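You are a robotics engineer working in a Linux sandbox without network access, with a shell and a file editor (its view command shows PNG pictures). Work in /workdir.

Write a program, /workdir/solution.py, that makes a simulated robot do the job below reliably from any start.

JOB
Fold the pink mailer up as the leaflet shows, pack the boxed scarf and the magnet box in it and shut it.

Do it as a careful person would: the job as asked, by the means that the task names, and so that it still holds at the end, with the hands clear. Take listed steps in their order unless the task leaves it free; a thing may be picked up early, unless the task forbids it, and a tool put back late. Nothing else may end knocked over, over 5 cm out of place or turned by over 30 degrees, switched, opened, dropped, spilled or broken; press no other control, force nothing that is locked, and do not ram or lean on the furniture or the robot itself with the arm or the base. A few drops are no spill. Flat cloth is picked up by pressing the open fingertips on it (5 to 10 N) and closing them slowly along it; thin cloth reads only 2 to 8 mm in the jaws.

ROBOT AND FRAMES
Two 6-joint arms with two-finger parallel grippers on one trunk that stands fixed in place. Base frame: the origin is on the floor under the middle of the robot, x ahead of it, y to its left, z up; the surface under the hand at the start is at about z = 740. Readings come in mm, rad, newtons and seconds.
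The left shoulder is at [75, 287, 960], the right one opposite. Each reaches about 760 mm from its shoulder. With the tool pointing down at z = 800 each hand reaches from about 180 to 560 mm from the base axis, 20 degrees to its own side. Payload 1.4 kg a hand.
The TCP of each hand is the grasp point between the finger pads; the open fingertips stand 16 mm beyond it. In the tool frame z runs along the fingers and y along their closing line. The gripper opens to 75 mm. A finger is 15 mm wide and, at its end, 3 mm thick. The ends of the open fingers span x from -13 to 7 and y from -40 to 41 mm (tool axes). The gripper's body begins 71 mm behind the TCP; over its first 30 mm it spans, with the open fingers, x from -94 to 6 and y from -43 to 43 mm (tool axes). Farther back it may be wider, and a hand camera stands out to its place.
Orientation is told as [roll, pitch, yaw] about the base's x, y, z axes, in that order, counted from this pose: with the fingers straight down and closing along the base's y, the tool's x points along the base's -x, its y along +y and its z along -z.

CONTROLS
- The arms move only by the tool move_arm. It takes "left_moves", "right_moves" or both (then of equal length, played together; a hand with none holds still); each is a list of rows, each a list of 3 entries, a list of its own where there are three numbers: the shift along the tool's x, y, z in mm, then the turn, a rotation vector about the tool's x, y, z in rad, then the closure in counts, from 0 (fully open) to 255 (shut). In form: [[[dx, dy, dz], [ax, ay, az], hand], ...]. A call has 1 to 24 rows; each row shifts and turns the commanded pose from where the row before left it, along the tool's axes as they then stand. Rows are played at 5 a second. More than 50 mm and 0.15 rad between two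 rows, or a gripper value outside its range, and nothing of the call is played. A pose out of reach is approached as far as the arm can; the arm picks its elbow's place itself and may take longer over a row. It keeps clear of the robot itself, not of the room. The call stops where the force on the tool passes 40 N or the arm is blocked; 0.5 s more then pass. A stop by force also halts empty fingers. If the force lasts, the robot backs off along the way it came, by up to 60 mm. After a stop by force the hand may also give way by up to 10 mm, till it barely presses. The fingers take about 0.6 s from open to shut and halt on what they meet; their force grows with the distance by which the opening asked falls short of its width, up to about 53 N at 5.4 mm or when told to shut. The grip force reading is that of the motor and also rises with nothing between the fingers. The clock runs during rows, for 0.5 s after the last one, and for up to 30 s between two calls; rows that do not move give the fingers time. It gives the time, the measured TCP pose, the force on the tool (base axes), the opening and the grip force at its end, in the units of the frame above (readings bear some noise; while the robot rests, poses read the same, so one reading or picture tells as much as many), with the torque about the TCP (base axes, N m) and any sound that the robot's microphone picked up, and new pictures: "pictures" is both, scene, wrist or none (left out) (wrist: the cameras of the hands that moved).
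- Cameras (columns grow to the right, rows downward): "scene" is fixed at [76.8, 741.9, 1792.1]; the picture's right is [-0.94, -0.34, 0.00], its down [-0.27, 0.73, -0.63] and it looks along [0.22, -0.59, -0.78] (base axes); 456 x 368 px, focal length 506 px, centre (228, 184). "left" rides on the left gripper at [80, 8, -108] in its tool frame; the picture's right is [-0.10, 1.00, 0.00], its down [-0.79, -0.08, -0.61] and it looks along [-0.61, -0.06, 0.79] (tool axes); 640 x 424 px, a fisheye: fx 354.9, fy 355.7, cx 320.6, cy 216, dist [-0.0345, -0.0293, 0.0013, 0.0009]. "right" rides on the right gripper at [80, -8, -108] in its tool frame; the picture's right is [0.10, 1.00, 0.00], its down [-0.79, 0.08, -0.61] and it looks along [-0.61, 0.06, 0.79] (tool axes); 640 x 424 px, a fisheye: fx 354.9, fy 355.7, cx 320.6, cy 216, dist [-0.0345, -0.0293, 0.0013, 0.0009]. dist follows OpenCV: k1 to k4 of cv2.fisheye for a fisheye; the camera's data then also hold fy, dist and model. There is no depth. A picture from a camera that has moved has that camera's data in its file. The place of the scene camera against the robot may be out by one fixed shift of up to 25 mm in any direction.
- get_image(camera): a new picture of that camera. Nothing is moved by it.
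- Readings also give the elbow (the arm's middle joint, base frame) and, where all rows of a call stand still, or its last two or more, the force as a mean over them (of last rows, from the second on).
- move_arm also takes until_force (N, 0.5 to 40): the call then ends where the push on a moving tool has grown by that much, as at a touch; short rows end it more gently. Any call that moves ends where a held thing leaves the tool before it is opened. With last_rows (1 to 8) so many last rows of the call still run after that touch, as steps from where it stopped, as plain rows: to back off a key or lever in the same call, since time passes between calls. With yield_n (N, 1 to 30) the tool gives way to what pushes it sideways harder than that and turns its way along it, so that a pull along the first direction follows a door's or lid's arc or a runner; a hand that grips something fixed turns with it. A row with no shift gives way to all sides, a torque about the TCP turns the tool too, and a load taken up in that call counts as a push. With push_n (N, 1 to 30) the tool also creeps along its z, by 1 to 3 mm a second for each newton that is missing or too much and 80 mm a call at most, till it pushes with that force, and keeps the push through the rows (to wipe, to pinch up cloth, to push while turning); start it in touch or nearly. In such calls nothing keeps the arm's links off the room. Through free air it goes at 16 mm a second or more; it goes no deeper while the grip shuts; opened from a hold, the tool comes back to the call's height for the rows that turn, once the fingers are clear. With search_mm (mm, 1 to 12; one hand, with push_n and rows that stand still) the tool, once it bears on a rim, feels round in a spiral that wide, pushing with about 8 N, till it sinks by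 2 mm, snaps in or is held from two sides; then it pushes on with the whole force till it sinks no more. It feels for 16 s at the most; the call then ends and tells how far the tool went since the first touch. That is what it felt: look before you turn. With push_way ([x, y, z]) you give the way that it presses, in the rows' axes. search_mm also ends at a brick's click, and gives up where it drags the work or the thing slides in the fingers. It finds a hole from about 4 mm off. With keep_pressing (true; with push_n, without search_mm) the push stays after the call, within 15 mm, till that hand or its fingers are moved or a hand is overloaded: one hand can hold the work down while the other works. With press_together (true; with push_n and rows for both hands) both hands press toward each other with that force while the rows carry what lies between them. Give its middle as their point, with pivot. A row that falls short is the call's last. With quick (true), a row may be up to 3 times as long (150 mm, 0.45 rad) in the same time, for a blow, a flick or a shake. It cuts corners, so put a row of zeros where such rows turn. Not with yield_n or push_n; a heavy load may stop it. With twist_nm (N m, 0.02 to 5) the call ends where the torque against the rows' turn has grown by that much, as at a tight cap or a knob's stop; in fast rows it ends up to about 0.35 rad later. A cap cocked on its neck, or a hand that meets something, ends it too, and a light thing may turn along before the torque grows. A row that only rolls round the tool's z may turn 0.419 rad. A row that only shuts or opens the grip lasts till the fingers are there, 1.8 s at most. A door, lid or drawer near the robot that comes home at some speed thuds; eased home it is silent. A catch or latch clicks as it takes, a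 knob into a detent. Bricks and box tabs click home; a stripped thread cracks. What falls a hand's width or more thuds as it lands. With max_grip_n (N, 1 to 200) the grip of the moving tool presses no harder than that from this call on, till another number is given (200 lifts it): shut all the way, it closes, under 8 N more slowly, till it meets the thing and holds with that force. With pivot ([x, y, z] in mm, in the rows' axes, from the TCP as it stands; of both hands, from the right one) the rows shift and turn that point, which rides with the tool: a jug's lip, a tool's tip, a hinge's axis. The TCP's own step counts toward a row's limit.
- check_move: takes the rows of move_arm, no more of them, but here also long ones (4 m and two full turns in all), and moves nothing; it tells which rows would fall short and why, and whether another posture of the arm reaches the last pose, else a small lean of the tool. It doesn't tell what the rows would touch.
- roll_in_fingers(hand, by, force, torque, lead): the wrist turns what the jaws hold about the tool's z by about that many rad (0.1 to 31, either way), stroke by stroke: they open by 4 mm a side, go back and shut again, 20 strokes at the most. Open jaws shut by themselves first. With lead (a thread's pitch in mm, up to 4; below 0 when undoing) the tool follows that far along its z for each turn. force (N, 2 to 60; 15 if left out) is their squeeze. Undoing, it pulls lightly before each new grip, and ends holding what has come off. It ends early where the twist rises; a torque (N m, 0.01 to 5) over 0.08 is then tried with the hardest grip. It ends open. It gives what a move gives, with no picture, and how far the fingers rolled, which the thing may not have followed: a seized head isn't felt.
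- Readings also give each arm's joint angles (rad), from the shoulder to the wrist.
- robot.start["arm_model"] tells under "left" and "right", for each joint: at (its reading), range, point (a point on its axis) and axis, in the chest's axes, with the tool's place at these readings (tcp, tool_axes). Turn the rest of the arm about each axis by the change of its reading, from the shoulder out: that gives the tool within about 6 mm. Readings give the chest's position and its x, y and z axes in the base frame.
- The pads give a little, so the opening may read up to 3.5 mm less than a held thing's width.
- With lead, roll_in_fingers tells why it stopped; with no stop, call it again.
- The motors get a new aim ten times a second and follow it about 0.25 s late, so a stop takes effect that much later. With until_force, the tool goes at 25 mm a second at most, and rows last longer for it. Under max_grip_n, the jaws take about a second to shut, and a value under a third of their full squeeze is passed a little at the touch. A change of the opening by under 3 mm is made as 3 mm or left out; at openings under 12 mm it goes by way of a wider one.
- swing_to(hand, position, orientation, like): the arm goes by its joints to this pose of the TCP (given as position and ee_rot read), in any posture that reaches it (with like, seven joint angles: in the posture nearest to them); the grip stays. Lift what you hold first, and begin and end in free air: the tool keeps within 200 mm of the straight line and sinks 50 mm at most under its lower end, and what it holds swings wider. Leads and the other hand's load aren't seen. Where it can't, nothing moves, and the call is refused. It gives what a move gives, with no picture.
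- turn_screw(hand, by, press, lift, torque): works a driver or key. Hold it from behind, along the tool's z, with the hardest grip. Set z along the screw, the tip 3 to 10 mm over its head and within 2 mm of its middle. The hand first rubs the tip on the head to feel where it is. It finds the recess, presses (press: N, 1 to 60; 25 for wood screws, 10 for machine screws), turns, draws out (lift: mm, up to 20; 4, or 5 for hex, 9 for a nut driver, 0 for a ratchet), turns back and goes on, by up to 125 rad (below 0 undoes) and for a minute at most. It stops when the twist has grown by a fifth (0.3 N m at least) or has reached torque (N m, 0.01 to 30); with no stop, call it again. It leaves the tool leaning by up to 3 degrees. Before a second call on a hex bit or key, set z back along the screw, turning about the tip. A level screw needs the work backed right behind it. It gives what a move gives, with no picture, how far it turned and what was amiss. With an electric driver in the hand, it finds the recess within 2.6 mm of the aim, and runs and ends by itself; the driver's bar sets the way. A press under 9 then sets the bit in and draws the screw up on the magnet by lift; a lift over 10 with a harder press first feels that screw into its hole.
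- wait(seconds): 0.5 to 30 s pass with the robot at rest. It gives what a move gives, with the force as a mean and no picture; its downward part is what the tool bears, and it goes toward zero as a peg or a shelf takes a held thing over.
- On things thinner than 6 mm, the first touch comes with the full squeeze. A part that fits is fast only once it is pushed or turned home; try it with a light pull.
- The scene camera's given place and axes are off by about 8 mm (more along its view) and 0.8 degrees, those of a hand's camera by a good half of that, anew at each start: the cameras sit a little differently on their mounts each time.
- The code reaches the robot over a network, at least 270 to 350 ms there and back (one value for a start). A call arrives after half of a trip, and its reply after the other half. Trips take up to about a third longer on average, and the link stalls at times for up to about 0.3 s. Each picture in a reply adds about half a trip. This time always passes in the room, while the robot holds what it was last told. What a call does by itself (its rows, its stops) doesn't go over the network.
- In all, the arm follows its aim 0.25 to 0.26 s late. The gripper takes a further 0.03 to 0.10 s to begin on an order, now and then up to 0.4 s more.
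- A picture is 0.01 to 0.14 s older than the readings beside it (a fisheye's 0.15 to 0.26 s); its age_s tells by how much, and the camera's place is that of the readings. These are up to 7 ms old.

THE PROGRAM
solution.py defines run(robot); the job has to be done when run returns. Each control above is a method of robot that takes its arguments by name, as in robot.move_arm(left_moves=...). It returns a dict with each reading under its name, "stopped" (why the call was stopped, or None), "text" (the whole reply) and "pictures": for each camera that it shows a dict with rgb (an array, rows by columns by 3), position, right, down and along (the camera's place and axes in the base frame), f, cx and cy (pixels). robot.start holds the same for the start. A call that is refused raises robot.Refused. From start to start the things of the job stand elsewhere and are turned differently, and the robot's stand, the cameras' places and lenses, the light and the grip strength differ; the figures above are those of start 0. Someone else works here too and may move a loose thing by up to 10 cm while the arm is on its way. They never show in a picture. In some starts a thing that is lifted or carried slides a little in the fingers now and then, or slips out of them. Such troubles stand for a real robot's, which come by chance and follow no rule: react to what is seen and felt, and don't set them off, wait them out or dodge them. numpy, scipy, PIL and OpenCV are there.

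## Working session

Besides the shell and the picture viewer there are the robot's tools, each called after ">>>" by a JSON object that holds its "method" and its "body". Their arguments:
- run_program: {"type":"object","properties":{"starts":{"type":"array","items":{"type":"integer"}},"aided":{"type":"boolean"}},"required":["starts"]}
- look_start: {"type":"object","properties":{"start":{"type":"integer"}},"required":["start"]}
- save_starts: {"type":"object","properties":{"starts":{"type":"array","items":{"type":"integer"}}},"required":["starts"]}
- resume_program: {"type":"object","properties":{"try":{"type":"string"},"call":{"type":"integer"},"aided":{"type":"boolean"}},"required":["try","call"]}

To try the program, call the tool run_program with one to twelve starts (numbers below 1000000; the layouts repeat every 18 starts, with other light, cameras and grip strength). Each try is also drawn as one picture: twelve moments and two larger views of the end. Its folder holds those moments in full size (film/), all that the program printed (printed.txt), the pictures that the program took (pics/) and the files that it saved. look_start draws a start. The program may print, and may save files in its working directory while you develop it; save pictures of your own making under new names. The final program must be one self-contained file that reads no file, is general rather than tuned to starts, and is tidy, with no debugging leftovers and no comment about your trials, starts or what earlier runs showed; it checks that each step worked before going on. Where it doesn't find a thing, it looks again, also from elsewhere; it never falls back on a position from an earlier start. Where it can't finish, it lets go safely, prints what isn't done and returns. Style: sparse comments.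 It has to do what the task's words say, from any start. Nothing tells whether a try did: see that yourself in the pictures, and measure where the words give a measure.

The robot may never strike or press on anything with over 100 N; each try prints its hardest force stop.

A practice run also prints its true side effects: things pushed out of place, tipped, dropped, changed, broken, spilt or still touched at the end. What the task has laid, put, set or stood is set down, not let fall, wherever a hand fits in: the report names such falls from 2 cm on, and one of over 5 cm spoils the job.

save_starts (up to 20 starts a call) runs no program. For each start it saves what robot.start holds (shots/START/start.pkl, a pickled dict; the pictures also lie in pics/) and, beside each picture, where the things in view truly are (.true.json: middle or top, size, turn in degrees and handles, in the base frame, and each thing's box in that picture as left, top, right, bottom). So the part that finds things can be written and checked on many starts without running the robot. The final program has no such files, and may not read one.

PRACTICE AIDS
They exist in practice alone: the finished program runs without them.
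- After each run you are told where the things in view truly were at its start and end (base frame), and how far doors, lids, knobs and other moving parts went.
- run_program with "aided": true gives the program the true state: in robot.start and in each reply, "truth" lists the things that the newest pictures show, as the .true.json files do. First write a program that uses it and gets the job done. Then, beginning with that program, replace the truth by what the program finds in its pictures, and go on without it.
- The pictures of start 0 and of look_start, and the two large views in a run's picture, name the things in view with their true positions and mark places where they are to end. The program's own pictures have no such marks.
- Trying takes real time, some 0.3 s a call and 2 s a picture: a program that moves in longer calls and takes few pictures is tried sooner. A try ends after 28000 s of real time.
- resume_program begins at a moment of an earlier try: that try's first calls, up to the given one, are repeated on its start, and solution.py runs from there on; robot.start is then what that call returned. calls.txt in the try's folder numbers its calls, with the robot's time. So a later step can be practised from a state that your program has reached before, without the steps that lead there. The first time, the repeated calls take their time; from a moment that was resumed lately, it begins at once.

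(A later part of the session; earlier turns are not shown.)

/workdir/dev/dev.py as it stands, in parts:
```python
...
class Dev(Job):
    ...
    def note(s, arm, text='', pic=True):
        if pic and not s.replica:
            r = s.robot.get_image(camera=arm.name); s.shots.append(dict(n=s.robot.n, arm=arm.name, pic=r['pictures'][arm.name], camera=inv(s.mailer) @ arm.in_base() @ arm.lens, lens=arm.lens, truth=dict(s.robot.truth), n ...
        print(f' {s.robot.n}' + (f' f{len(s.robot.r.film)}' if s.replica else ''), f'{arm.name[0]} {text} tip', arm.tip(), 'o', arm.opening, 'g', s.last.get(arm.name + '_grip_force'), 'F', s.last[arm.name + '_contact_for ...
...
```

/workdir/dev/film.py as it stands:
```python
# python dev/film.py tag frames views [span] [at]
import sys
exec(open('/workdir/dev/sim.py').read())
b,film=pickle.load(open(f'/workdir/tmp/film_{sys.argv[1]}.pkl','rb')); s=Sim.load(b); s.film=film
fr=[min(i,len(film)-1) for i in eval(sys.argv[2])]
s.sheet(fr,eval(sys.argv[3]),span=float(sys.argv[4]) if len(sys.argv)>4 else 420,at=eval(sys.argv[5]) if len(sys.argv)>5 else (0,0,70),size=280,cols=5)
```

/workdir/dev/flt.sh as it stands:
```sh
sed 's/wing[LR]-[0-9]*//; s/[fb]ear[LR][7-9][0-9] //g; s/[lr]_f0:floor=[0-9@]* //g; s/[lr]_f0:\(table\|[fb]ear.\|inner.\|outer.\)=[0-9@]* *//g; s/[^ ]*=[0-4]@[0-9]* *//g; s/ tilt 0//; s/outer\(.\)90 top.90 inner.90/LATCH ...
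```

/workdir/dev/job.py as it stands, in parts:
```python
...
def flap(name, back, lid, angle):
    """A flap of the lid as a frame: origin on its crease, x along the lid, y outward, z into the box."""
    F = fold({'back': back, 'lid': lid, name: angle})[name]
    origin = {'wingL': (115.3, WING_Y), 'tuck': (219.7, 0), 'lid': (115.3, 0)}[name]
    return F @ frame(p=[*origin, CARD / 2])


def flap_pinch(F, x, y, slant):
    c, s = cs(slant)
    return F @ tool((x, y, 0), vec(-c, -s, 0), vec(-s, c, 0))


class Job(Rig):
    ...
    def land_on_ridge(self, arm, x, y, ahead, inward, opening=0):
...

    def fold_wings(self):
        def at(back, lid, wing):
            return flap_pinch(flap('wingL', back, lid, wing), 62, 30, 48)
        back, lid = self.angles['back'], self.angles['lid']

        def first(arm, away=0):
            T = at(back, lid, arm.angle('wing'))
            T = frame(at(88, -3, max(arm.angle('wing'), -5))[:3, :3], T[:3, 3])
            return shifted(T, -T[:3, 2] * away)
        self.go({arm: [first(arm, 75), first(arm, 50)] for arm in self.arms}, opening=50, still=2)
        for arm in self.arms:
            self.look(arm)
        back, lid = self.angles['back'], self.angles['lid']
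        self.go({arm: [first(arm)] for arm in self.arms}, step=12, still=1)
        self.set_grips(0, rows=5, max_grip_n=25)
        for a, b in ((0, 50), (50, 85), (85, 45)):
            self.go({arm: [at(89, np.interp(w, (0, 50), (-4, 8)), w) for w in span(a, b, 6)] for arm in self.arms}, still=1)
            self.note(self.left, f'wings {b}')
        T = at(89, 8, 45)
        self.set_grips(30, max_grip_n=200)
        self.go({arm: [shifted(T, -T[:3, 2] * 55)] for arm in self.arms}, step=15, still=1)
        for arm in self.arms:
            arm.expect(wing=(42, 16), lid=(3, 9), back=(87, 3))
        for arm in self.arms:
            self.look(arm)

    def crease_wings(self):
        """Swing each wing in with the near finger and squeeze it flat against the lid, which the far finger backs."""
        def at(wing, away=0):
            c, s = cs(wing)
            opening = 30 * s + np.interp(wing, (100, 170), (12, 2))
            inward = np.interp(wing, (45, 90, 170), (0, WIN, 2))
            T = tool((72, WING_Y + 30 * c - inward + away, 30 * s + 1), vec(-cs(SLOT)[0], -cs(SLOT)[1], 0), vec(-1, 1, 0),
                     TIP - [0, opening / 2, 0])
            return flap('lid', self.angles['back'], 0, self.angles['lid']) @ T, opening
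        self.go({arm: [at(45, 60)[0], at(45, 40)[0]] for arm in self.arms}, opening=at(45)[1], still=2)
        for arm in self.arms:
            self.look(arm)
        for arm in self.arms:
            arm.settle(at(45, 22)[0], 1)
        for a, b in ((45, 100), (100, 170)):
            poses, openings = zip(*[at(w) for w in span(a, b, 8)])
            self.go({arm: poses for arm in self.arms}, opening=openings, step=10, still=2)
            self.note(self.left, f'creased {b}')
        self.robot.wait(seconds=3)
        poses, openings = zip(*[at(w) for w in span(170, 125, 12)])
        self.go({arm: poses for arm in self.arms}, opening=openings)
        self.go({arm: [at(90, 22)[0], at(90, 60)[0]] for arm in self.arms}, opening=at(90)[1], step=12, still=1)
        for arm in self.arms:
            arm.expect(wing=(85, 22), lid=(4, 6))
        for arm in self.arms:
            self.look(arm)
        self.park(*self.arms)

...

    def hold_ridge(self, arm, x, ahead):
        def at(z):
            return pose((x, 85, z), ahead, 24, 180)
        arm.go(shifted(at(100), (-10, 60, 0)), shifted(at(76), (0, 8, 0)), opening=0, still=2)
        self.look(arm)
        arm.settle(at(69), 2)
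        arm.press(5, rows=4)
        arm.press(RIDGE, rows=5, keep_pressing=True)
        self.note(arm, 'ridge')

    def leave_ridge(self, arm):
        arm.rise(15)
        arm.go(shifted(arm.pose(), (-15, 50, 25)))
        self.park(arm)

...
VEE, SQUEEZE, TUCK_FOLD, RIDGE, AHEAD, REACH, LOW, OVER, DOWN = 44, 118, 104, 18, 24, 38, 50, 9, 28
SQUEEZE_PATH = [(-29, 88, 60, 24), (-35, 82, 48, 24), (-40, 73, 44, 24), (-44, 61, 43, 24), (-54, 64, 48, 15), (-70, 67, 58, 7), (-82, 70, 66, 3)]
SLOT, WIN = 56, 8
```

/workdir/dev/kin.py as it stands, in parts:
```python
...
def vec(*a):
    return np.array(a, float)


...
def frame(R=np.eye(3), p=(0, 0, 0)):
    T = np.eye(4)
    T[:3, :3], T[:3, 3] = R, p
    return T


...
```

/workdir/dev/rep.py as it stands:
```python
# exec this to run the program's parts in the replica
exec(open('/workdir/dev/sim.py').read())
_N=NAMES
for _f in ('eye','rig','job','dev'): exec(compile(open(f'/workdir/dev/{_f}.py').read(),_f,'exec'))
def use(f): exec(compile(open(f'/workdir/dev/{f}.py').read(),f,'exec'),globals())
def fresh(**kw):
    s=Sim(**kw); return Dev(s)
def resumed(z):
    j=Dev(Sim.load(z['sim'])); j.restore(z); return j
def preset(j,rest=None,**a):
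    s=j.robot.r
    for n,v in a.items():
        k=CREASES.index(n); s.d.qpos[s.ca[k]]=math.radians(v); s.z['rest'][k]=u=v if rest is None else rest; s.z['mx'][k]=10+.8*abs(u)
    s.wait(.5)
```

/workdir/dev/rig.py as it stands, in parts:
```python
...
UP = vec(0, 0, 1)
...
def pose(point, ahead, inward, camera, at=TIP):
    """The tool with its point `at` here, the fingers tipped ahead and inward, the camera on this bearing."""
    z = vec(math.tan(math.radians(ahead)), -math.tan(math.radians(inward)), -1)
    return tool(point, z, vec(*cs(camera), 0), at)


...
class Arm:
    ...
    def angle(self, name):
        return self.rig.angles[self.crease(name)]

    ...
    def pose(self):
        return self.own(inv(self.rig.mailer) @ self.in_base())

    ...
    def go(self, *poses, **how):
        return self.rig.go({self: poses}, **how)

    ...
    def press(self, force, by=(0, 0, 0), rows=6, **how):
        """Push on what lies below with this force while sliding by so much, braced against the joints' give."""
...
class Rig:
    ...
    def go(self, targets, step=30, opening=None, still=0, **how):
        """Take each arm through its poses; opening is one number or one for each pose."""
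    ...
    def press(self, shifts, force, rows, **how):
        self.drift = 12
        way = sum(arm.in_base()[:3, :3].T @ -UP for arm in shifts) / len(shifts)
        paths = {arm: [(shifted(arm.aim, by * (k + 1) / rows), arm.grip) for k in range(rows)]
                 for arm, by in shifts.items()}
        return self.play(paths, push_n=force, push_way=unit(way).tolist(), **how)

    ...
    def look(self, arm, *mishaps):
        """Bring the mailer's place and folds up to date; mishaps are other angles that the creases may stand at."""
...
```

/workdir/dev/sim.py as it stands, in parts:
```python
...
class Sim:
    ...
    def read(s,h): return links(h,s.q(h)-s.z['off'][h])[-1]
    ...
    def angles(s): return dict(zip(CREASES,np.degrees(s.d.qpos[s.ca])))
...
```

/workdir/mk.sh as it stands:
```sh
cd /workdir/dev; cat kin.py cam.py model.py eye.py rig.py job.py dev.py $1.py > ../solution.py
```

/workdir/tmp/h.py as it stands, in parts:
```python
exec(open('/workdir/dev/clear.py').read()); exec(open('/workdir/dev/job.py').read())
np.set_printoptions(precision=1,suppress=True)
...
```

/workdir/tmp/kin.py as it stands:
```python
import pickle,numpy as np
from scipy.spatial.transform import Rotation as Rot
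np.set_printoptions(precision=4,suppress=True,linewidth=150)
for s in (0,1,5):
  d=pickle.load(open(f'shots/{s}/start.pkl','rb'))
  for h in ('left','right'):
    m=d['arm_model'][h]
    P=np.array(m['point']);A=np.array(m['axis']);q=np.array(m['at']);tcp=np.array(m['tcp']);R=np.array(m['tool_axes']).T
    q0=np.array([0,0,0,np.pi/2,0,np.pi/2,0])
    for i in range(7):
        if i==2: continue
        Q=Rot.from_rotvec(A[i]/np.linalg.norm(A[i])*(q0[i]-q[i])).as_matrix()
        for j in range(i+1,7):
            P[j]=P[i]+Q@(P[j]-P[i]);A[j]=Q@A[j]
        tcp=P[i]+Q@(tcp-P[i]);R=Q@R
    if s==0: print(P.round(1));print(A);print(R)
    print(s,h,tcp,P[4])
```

View /workdir/tmp/a.png

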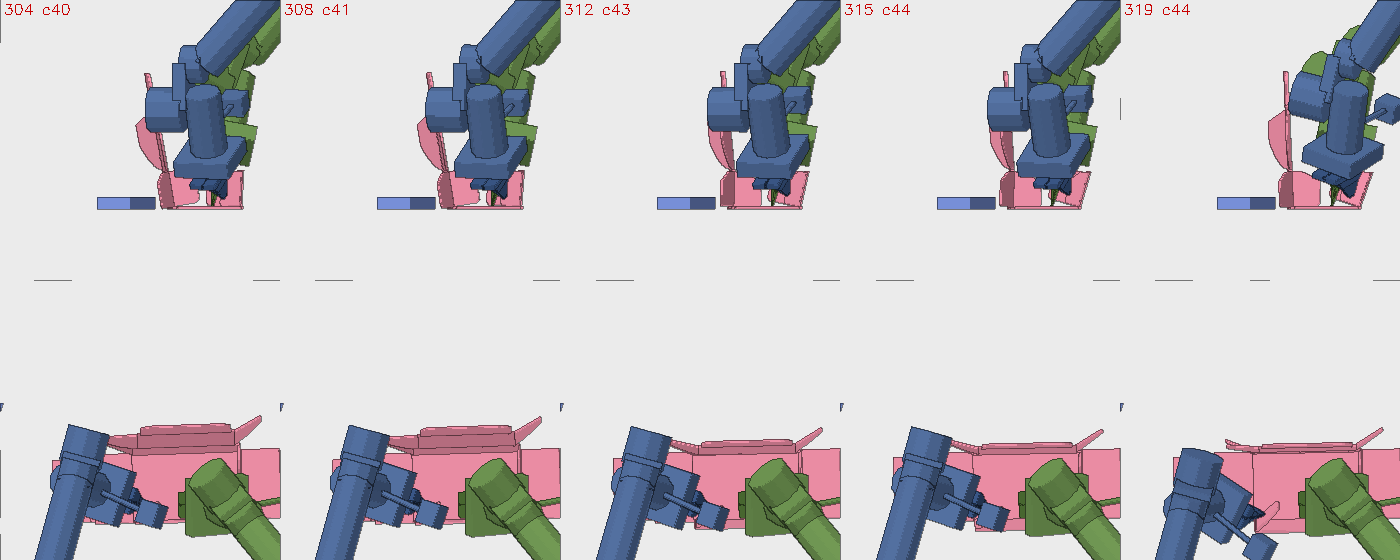

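```bash
cd /workdir && python dev/film.py c "[1229,1245,1300,1318,1409,1470,1486,1495,1503,1520]" "[(-90,0),(20,35)]" 300 "(0,0,110)"; grep -v gap tmp/a.txt | sed -n '/s_tuck/,$p' | sed 's/ moved \[[^]]*\]//; s/outer.90 top.9. inner.9. //g; s/g [0-9.e-]* //' | cut -c1-200
```

```text
=== s_tuck call 378 t 592 front87 back83 lid2 tuck52 fearL90 bearL90 wingL98 fearR90 bearR90 wingR99
   hits r_f0:topR=26@1426 l_f0:tuck=19@1409
   frame 1427
 380 l look  tip [ 71.8  18.6 236.2] front87 back83 lid2 tuck52 fearL90 bearL90 wingL98 fearR90 bearR90 wingR99 M [411.  -5.] -0 tilt 0 
 384 f1473 l landed tip [-26.4  20.3 140.8] o 75.0 F [7.3, -6.7, 3.2] front87 back91 lid42 tuck68 fearL90 bearL90 wingL98 fearR90 bearR90 wingR99 M [411.  -4.] -0 tilt 0
 385 f1485 l pushed tip [  2.5  21.4 109.5] o 75.1 F [-11.1, 5.1, 3.9] front87 back87 lid49 tuck117 fearL90 bearL90 wingL98 fearR90 bearR90 wingR98 M [412.  -4.] -0 tilt 0
 386 f1492 l lowered tip [-13.5  20.6  93. ] o 48.3 F [5.5, -6.1, 3.4] front87 back85 lid59 tuck114 fearL90 bearL90 wingL98 fearR90 bearR90 wingR98 M [412.  -4.] -0 tilt 0
 387 f1499 l lowered tip [-22.2  20.6  76.1] o 43.5 F [-0.7, -0.2, 9.9] front87 back86 lid76 tuck110 fearL90 bearL90 wingL98 fearR90 bearR90 wingR98 M [412.  -4.] -0 tilt 0
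 388 f1506 l lowered tip [-35.6  20.8  77.5] o 66.0 F [-5.4, 6.0, 3.1] front81 back91 lid73 tuck96 fearL90 bearL90 wingL98 fearR90 bearR90 wingR109 M [412.  -4.] -0 tilt 0
 390 f1516 l home tip [-39.9  20.7  70.4] o 68.1 F [10.3, -4.2, 12.1] front81 back91 lid80 tuck94 fearL90 bearL90 wingL98 fearR90 bearR90 outerR89 topR90 innerR90 wingR117 M [411.  -4.] 0 tilt 0
 394 l look  tip [-45.1  60.4 154.1] front81 back91 lid80 tuck94 fearL90 bearL90 wingL98 fearR90 bearR90 outerR89 topR90 innerR90 wingR117 M [410.  -4.] 1 tilt 0 
 396 l look  tip [  2.4 189.6 121.3] front81 back91 lid80 tuck94 fearL90 bearL90 wingL98 fearR90 bearR90 outerR89 topR90 innerR90 wingR117 M [410.  -4.] 1 tilt 0 
=== s_in call 402 t 631 front81 back86 lid41 tuck65 fearL90 bearL90 wingL98 fearR90 bearR90 wingR99
   hits r_f0:topR=24@1473 l_f0:tuck=6@1498 r_f0:innerR=25@1516 GAP fing1_2-rail=27@1499 l_f0:lid=12@1516 r_f0:wingR=12@1549
   frame 1560
 404 l look  tip [-30.   97.6 107.4] front81 back85 lid44 tuck65 fearL90 bearL90 wingL97 fearR90 bearR90 wingR99 M [406. -93.] 1 tilt 0 
 406 f1595 l pressed tip [-39.   11.8  48.3] o 40.0 F [2.2, -3.9, 11.7] front81 back91 lid70 tuck65 fearL90 bearL90 wingL97 fearR90 bearR90 wingR99 M [ 447. -177.] 2 tilt 0
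 410 l look  tip [-91.5 118.9 119.4] front81 back89 lid42 tuck65 fearL90 bearL90 wingL97 fearR90 bearR90 wingR99 M [ 448. -179.] 3 tilt 0 
 412 l look  tip [ -1.3 189.8 121.9] front81 back89 lid42 tuck65 fearL90 bearL90 wingL97 fearR90 bearR90 wingR99 M [ 448. -179.] 3 tilt 0 
=== s_shut call 414 t 649 front81 back89 lid42 tuck65 fearL90 bearL90 wingL97 fearR90 bearR90 wingR99
   hits l_f0:lid=7@1566 l_f1:lid=4@1582 l_f0:wingL=3@1574 l_f1:wingL=4@1582 l_f0:front=5@1595
   frame 1613
```

View /workdir/tmp/a.png

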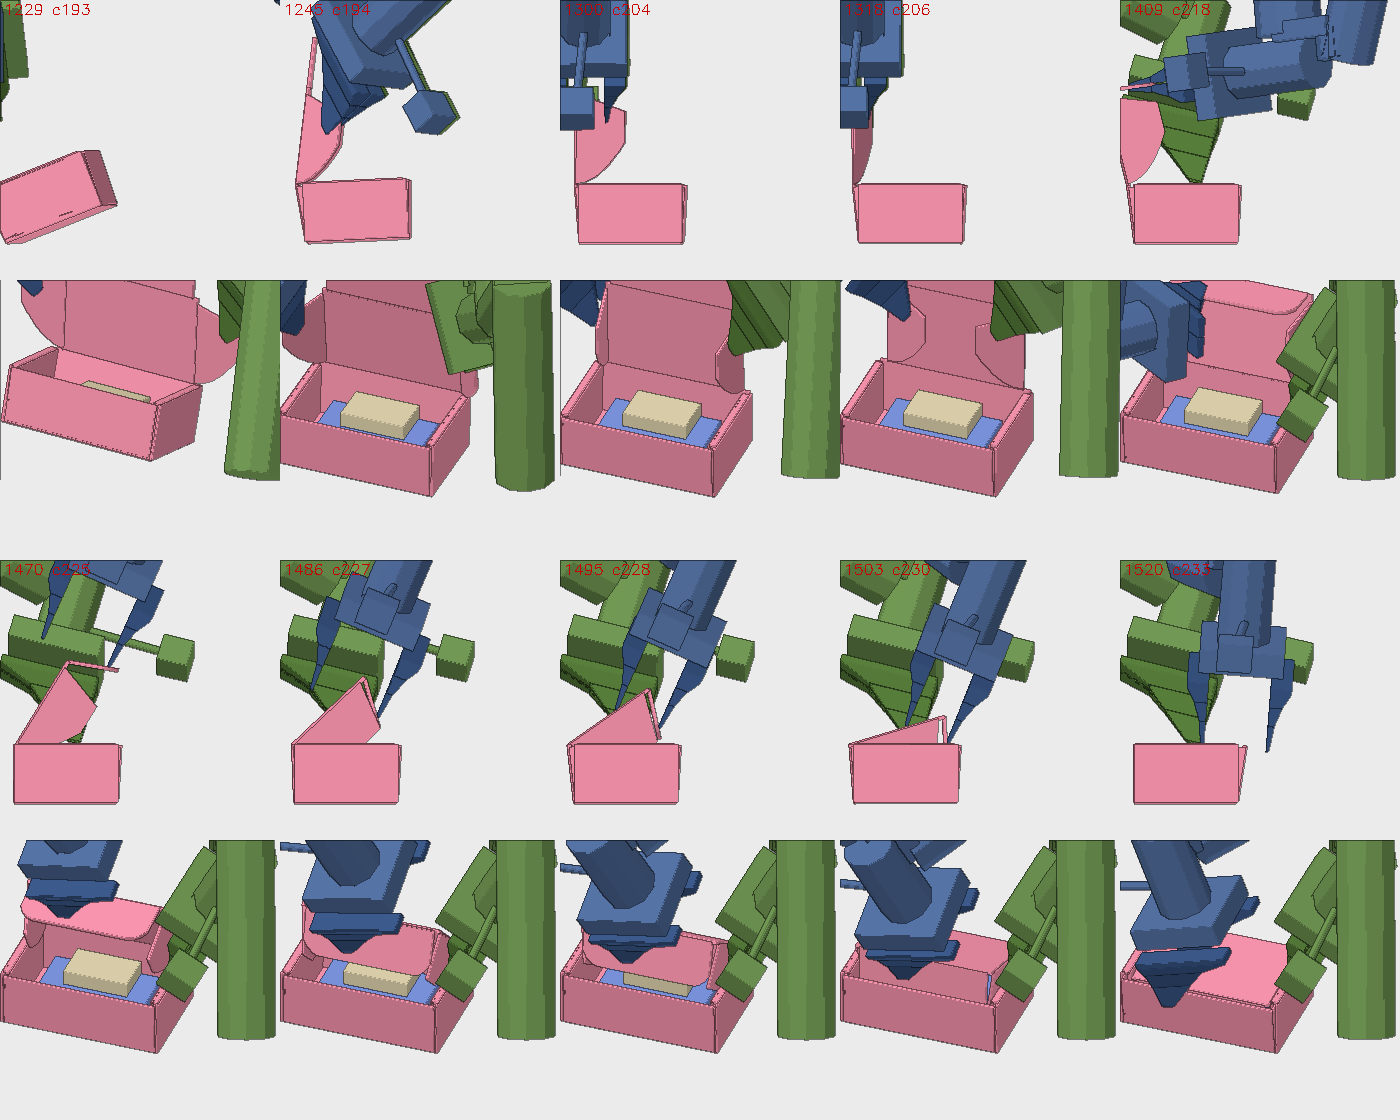

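```bash
cd /workdir && python dev/film.py c "[1205,1212,1217,1220,1223,1226,1229,1234,1240,1250]" "[(-90,0),(20,35)]" 340 "(80,0,110)"; grep -v gap tmp/c.txt | sed -n '/s_centre/,/s_crease/p' | sed 's/ moved \[[^]]*\]//; s/outer.90 top.9. inner.9. //g; s/g [0-9.e-]* //; s/[fb]ear.90 //g' | cut -c1-200
```

```text
=== s_centre call 341 t 530 front88 back83 lid-15 wingL-30 outerR90 topR90 innerR90
   hits r_f0:outerR=34@1165 r_f0:innerR=24@1161
   frame 1210
 343 l look  tip [111.  140.9 146.8] front88 back83 lid-15 wingL-30 M [408.  -3.] -0 tilt 0 
 344 r look  tip [ 88.8 148.  154.1] front88 back83 lid-15 wingL-30 M [408.  -3.] -0 tilt 0 
 347 f1246 l wings 50 tip [ 24.   99.7 120.3] o 3.0 F [8.8, -0.1, -1.0] front87 back83 lid17 wingL50 wingR50 M [398.  -0.] -1 tilt 3
 348 f1254 l wings 85 tip [ 16.   82.6 120.3] o 3.0 F [-4.6, 8.4, -1.0] front87 back85 lid12 wingL84 wingR85 M [404.  -1.] -0 tilt 0
 349 f1263 l wings 45 tip [ 26.5 101.5 122.2] o 3.0 F [-8.7, 1.3, -1.1] front87 back86 lid10 wingL46 wingR45 M [405.  -1.] -1 tilt 0
 352 l look  tip [ -2.5 125.9 158.9] front87 back86 lid3 wingL46 wingR45 M [405.  -1.] -1 tilt 0 
 353 r look  tip [ -4.7 132.3 155.1] front87 back86 lid3 wingL46 wingR45 M [405.  -1.] -1 tilt 0 
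=== s_wings call 354 t 549 front87 back86 lid3 wingL46 wingR45
   hits l_f0:wingL=19@1229 r_f0:wingR=23@1243
   frame 1271
 356 l look  tip [ 53.9 139.6 136.8] front87 back86 lid3 wingL46 wingR45 M [405.  -1.] -1 tilt 0 
 357 r look  tip [ 49.8 141.7 136.4] front87 back86 lid3 wingL46 wingR45 M [405.  -1.] -1 tilt 0 
 362 f1305 l creased 100 tip [ 48.9  68.6 133.9] o 41.5 F [5.5, 5.2, 1.7] front87 back86 lid5 wingL116 wingR118 M [405.  -1.] -1 tilt 0
 363 f1317 l creased 170 tip [ 58.1  51.1 134.4] o 7.6 F [-10.8, 6.7, 0.6] front87 back85 lid5 wingL171 wingR172 M [405.  -2.] -0 tilt 0
 367 l look  tip [ 45.6 128.7 135.2] front87 back84 lid4 wingL99 wingR100 M [411.  -1.] 0 tilt 0 
 368 r look  tip [ 43.5 131.3 134. ] front87 back84 lid4 wingL99 wingR100 M [411.  -1.] 0 tilt 0 
=== s_crease call 370 t 573 front87 back84 lid4 wingL99 wingR100
```

View /workdir/tmp/a.png

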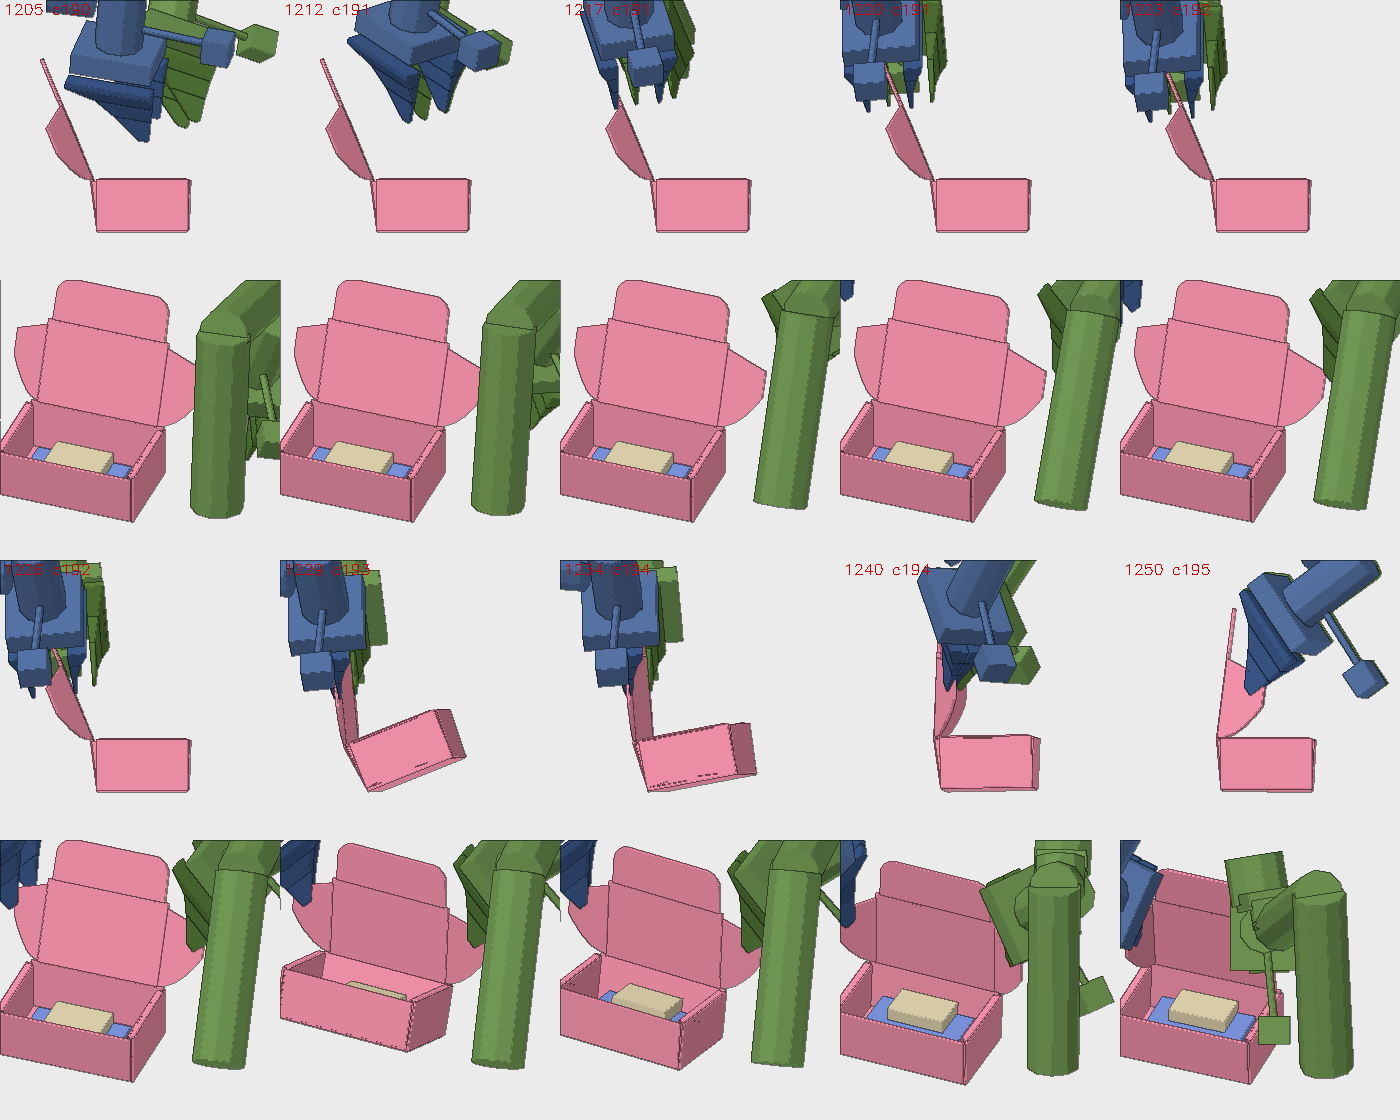

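```bash
cd /workdir && python - <<'E'
p='/workdir/dev/job.py'; s=open(p).read()
a=s.index('    def fold_wings'); b=s.index('        for a, b in ((0, 50), (50, 85), (85, 45)):')
s=s[:a]+'''    def fold_wings(self):
        def at(back, lid, wing):
            return flap_pinch(flap('wingL', back, lid, wing), 62, 30, 48)

        def first(arm, share=0, away=0):
            """The jaws round a wing, this share of the way from how it leans now to upright."""
            now, upright = vec(self.angles['back'], self.angles['lid'], arm.angle('wing')), vec(89, -4, 0)
            R = at(88, -3, max(arm.angle('wing'), -5))[:3, :3]
            return frame(R, at(*now + share * (upright - now))[:3, 3] - R[:, 2] * away + UP * LIFT * share)
        self.go({arm: [first(arm, 0, 75), first(arm, 0, 50)] for arm in self.arms}, opening=50, still=2)
        for arm in self.arms:
            self.look(arm)
        self.go({arm: [first(arm)] for arm in self.arms}, step=12, still=1)
        self.go({arm: [first(arm, t) for t in np.linspace(0, 1, 11)] for arm in self.arms}, opening=np.linspace(24, 0, 11), still=2,
                max_grip_n=25)
        self.note(self.left, 'clamped')
'''+s[b:]
a=s.index('    def hold_ridge'); b=s.index('    def leave_ridge')
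s=s[:a]+'''    def hold_ridge(self, arm, x, ahead):
        """One fingertip presses on a side wall's ridge and the other hooks over its outer edge."""
        arm.go(pose((x - 10, 150, 100), ahead, 24, 180), opening=9)
        self.land_on_ridge(arm, x, 90, ahead, 24, 9)
        arm.press(11, rows=3)
        arm.press(RIDGE, rows=4, keep_pressing=True)
        self.note(arm, 'ridge')

'''+s[b:]
s=s.replace("SLOT, WIN = 56, 8","SLOT, WIN, LIFT = 56, 8, 2")
open(p,'w').write(s)
E
time SHOW='===|hits|!|clamped|wings 50|ridge' python dev/var.py x9 s_centre s_shut acd | sed 's/outer.9. top.9. inner.9. //g' | sh dev/flt.sh
```

```text
a  339 f32 l clamped tip [ 59.6 108.7 127.1] o 3.0 g 25.9999329995776 F [14.1, 2.1, 2.3] front88 back91 lid-7  M [405.  -5.] 0
a  340 f43 l wings 50 tip [ 26.6  96.8 124.5] o 3.0 g 25.999944993110244 F [6.2, 1.6, 3.6] front88 back88 lid9 wingL50 wingR50 M [406.  -5.] -1
a === s_wings call 347 t 545 front87 back91 lid-10 wingL46 wingR46
a    hits l_f0:wingL=10@32 r_f0:wingR=11@32
a === s_crease call 362 t 567 front87 back88 lid-10 wingL98 wingR100
a    hits r_f0:wingR=7@112 l_f0:wingL=9@112 l_f0:lid=5@107 r_f0:lid=12@112 r_f1:lid=5@114 
a  371 f167 r ridge tip [-12.   89.6  63.1] o 9.4 g 2.3909584815729232 F [4.5, -1.6, 19.7] front87 back88 lid-10 wingL98 wingR100 M [412. -10.] -1 til
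a === s_tuck call 381 t 596 front87 back90 lid-10 tuck54 wingL97 wingR99
a    hits r_f0:topR=27@192 l_f0:tuck=40@186 l_f1:tuck=20@186
a === s_in call 405 t 636 front81 back91 lid91 tuck87 wingL97 wingR98
a    hits r_f0:topR=25@311 l_f0:tuck=6@287 l_f0:lid=13@320 GAP fing1_2-rail=34@303 
a === s_shut call 417 t 653 front81 back91 lid92 tuck87 wingL97 wingR98
a    hits l_f0:lid=13@395
c  346 f32 l clamped tip [ 59.4 109.7 127. ] o 3.0 g 25.999943244678295 F [14.0, 1.9, 2.0] front88 back91 lid-7  M [407.  -5.] 0
c  347 f43 l wings 50 tip [ 24.7  97.8 123. ] o 3.0 g 26.000220846435244 F [6.1, 0.7, 2.0] front87 back89 lid8 wingL50 wingR49 M [409.  -4.] -1
c === s_wings call 354 t 551 front87 back91 lid-11 wingL46 wingR45
c    hits l_f0:wingL=11@28 r_f0:wingR=11@41
c === s_crease call 370 t 574 front87 back88 lid-11 wingL100 wingR99
c  379 f170 r ridge tip [-12.   89.7  63.2] o 9.4 g 2.332317186601699 F [4.0, -1.4, 19.8] front87 back88 lid-11 wingL99 wingR99 M [413.  -0.] -0 tilt 
c === s_tuck call 389 t 603 front87 back89 lid-11 tuck54 wingL99 wingR98
c    hits r_f0:topR=26@194 l_f1:tuck=37@189 l_f0:tuck=42@189
c === s_in call 413 t 643 front81 back91 lid92 tuck87 wingL99 wingR98
c    hits r_f0:topR=28@311 l_f0:tuck=7@291 l_f0:lid=13@325 GAP fing1_2-rail=34@308 
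c === s_shut call 425 t 660 front81 back91 lid92 tuck87 wingL98 wingR98
c    hits l_f0:lid=13@399
d  342 f32 l clamped tip [ 59.2 109.3 126.1] o 3.0 g 26.000030264991874 F [11.8, 2.1, 1.9] front88 back90 lid-6  M [405.   1.] -1
d  343 f43 l wings 50 tip [ 26.7  99.1 122.3] o 3.0 g 25.99977670296544 F [8.3, 0.7, 1.0] front88 back83 lid14 wingL49 wingR50 M [405.  -0.] 1
d === s_wings call 350 t 545 front88 back90 lid-6 wingL45 wingR47
d    hits r_f0:wingR=14@28 l_f0:wingL=14@28
d === s_crease call 366 t 568 front88 back87 lid-5 wingL99 wingR99
d    hits r_f0:wingR=8@106 l_f0:wingL=8@106 r_f1:lid=6@116 
d  375 f171 r ridge tip [-10.9  89.4  63.4] o 9.4 g 2.472755791234107 F [5.2, -1.1, 19.1] front88 back87 lid-6 wingL99 wingR99 M [417.  -3.] 2
d === s_tuck call 385 t 597 front88 back88 lid-6 tuck53 wingL99 wingR99
d    hits r_f0:topR=25@190 l_f0:tuck=18@215
d === s_in call 409 t 637 front81 back91 lid90 tuck89 wingL98 wingR98
d    hits r_f0:topR=25@258 l_f0:tuck=5@305 l_f0:lid=13@324 GAP fing1_2-rail=34@307 
d === s_shut call 421 t 654 front81 back91 lid92 tuck87 wingL98 wingR98
d    hits l_f0:lid=13@398
real	1m7.928s
user	1m41.574s
sys	0m0.122s
```

```bash
cd /workdir && sed -i 's/arm.expect(wing=(42, 16), lid=(3, 9), back=(87, 3))/arm.expect(wing=(42, 16), lid=(-3, 9), back=(88, 3))/; s/arm.expect(wing=(85, 22), lid=(4, 6))/arm.expect(wing=(90, 20), lid=(self.angles["lid"], 6))/' dev/job.py && sh mk.sh x9 && python -c "import solution"
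```

```text
(no output)
```

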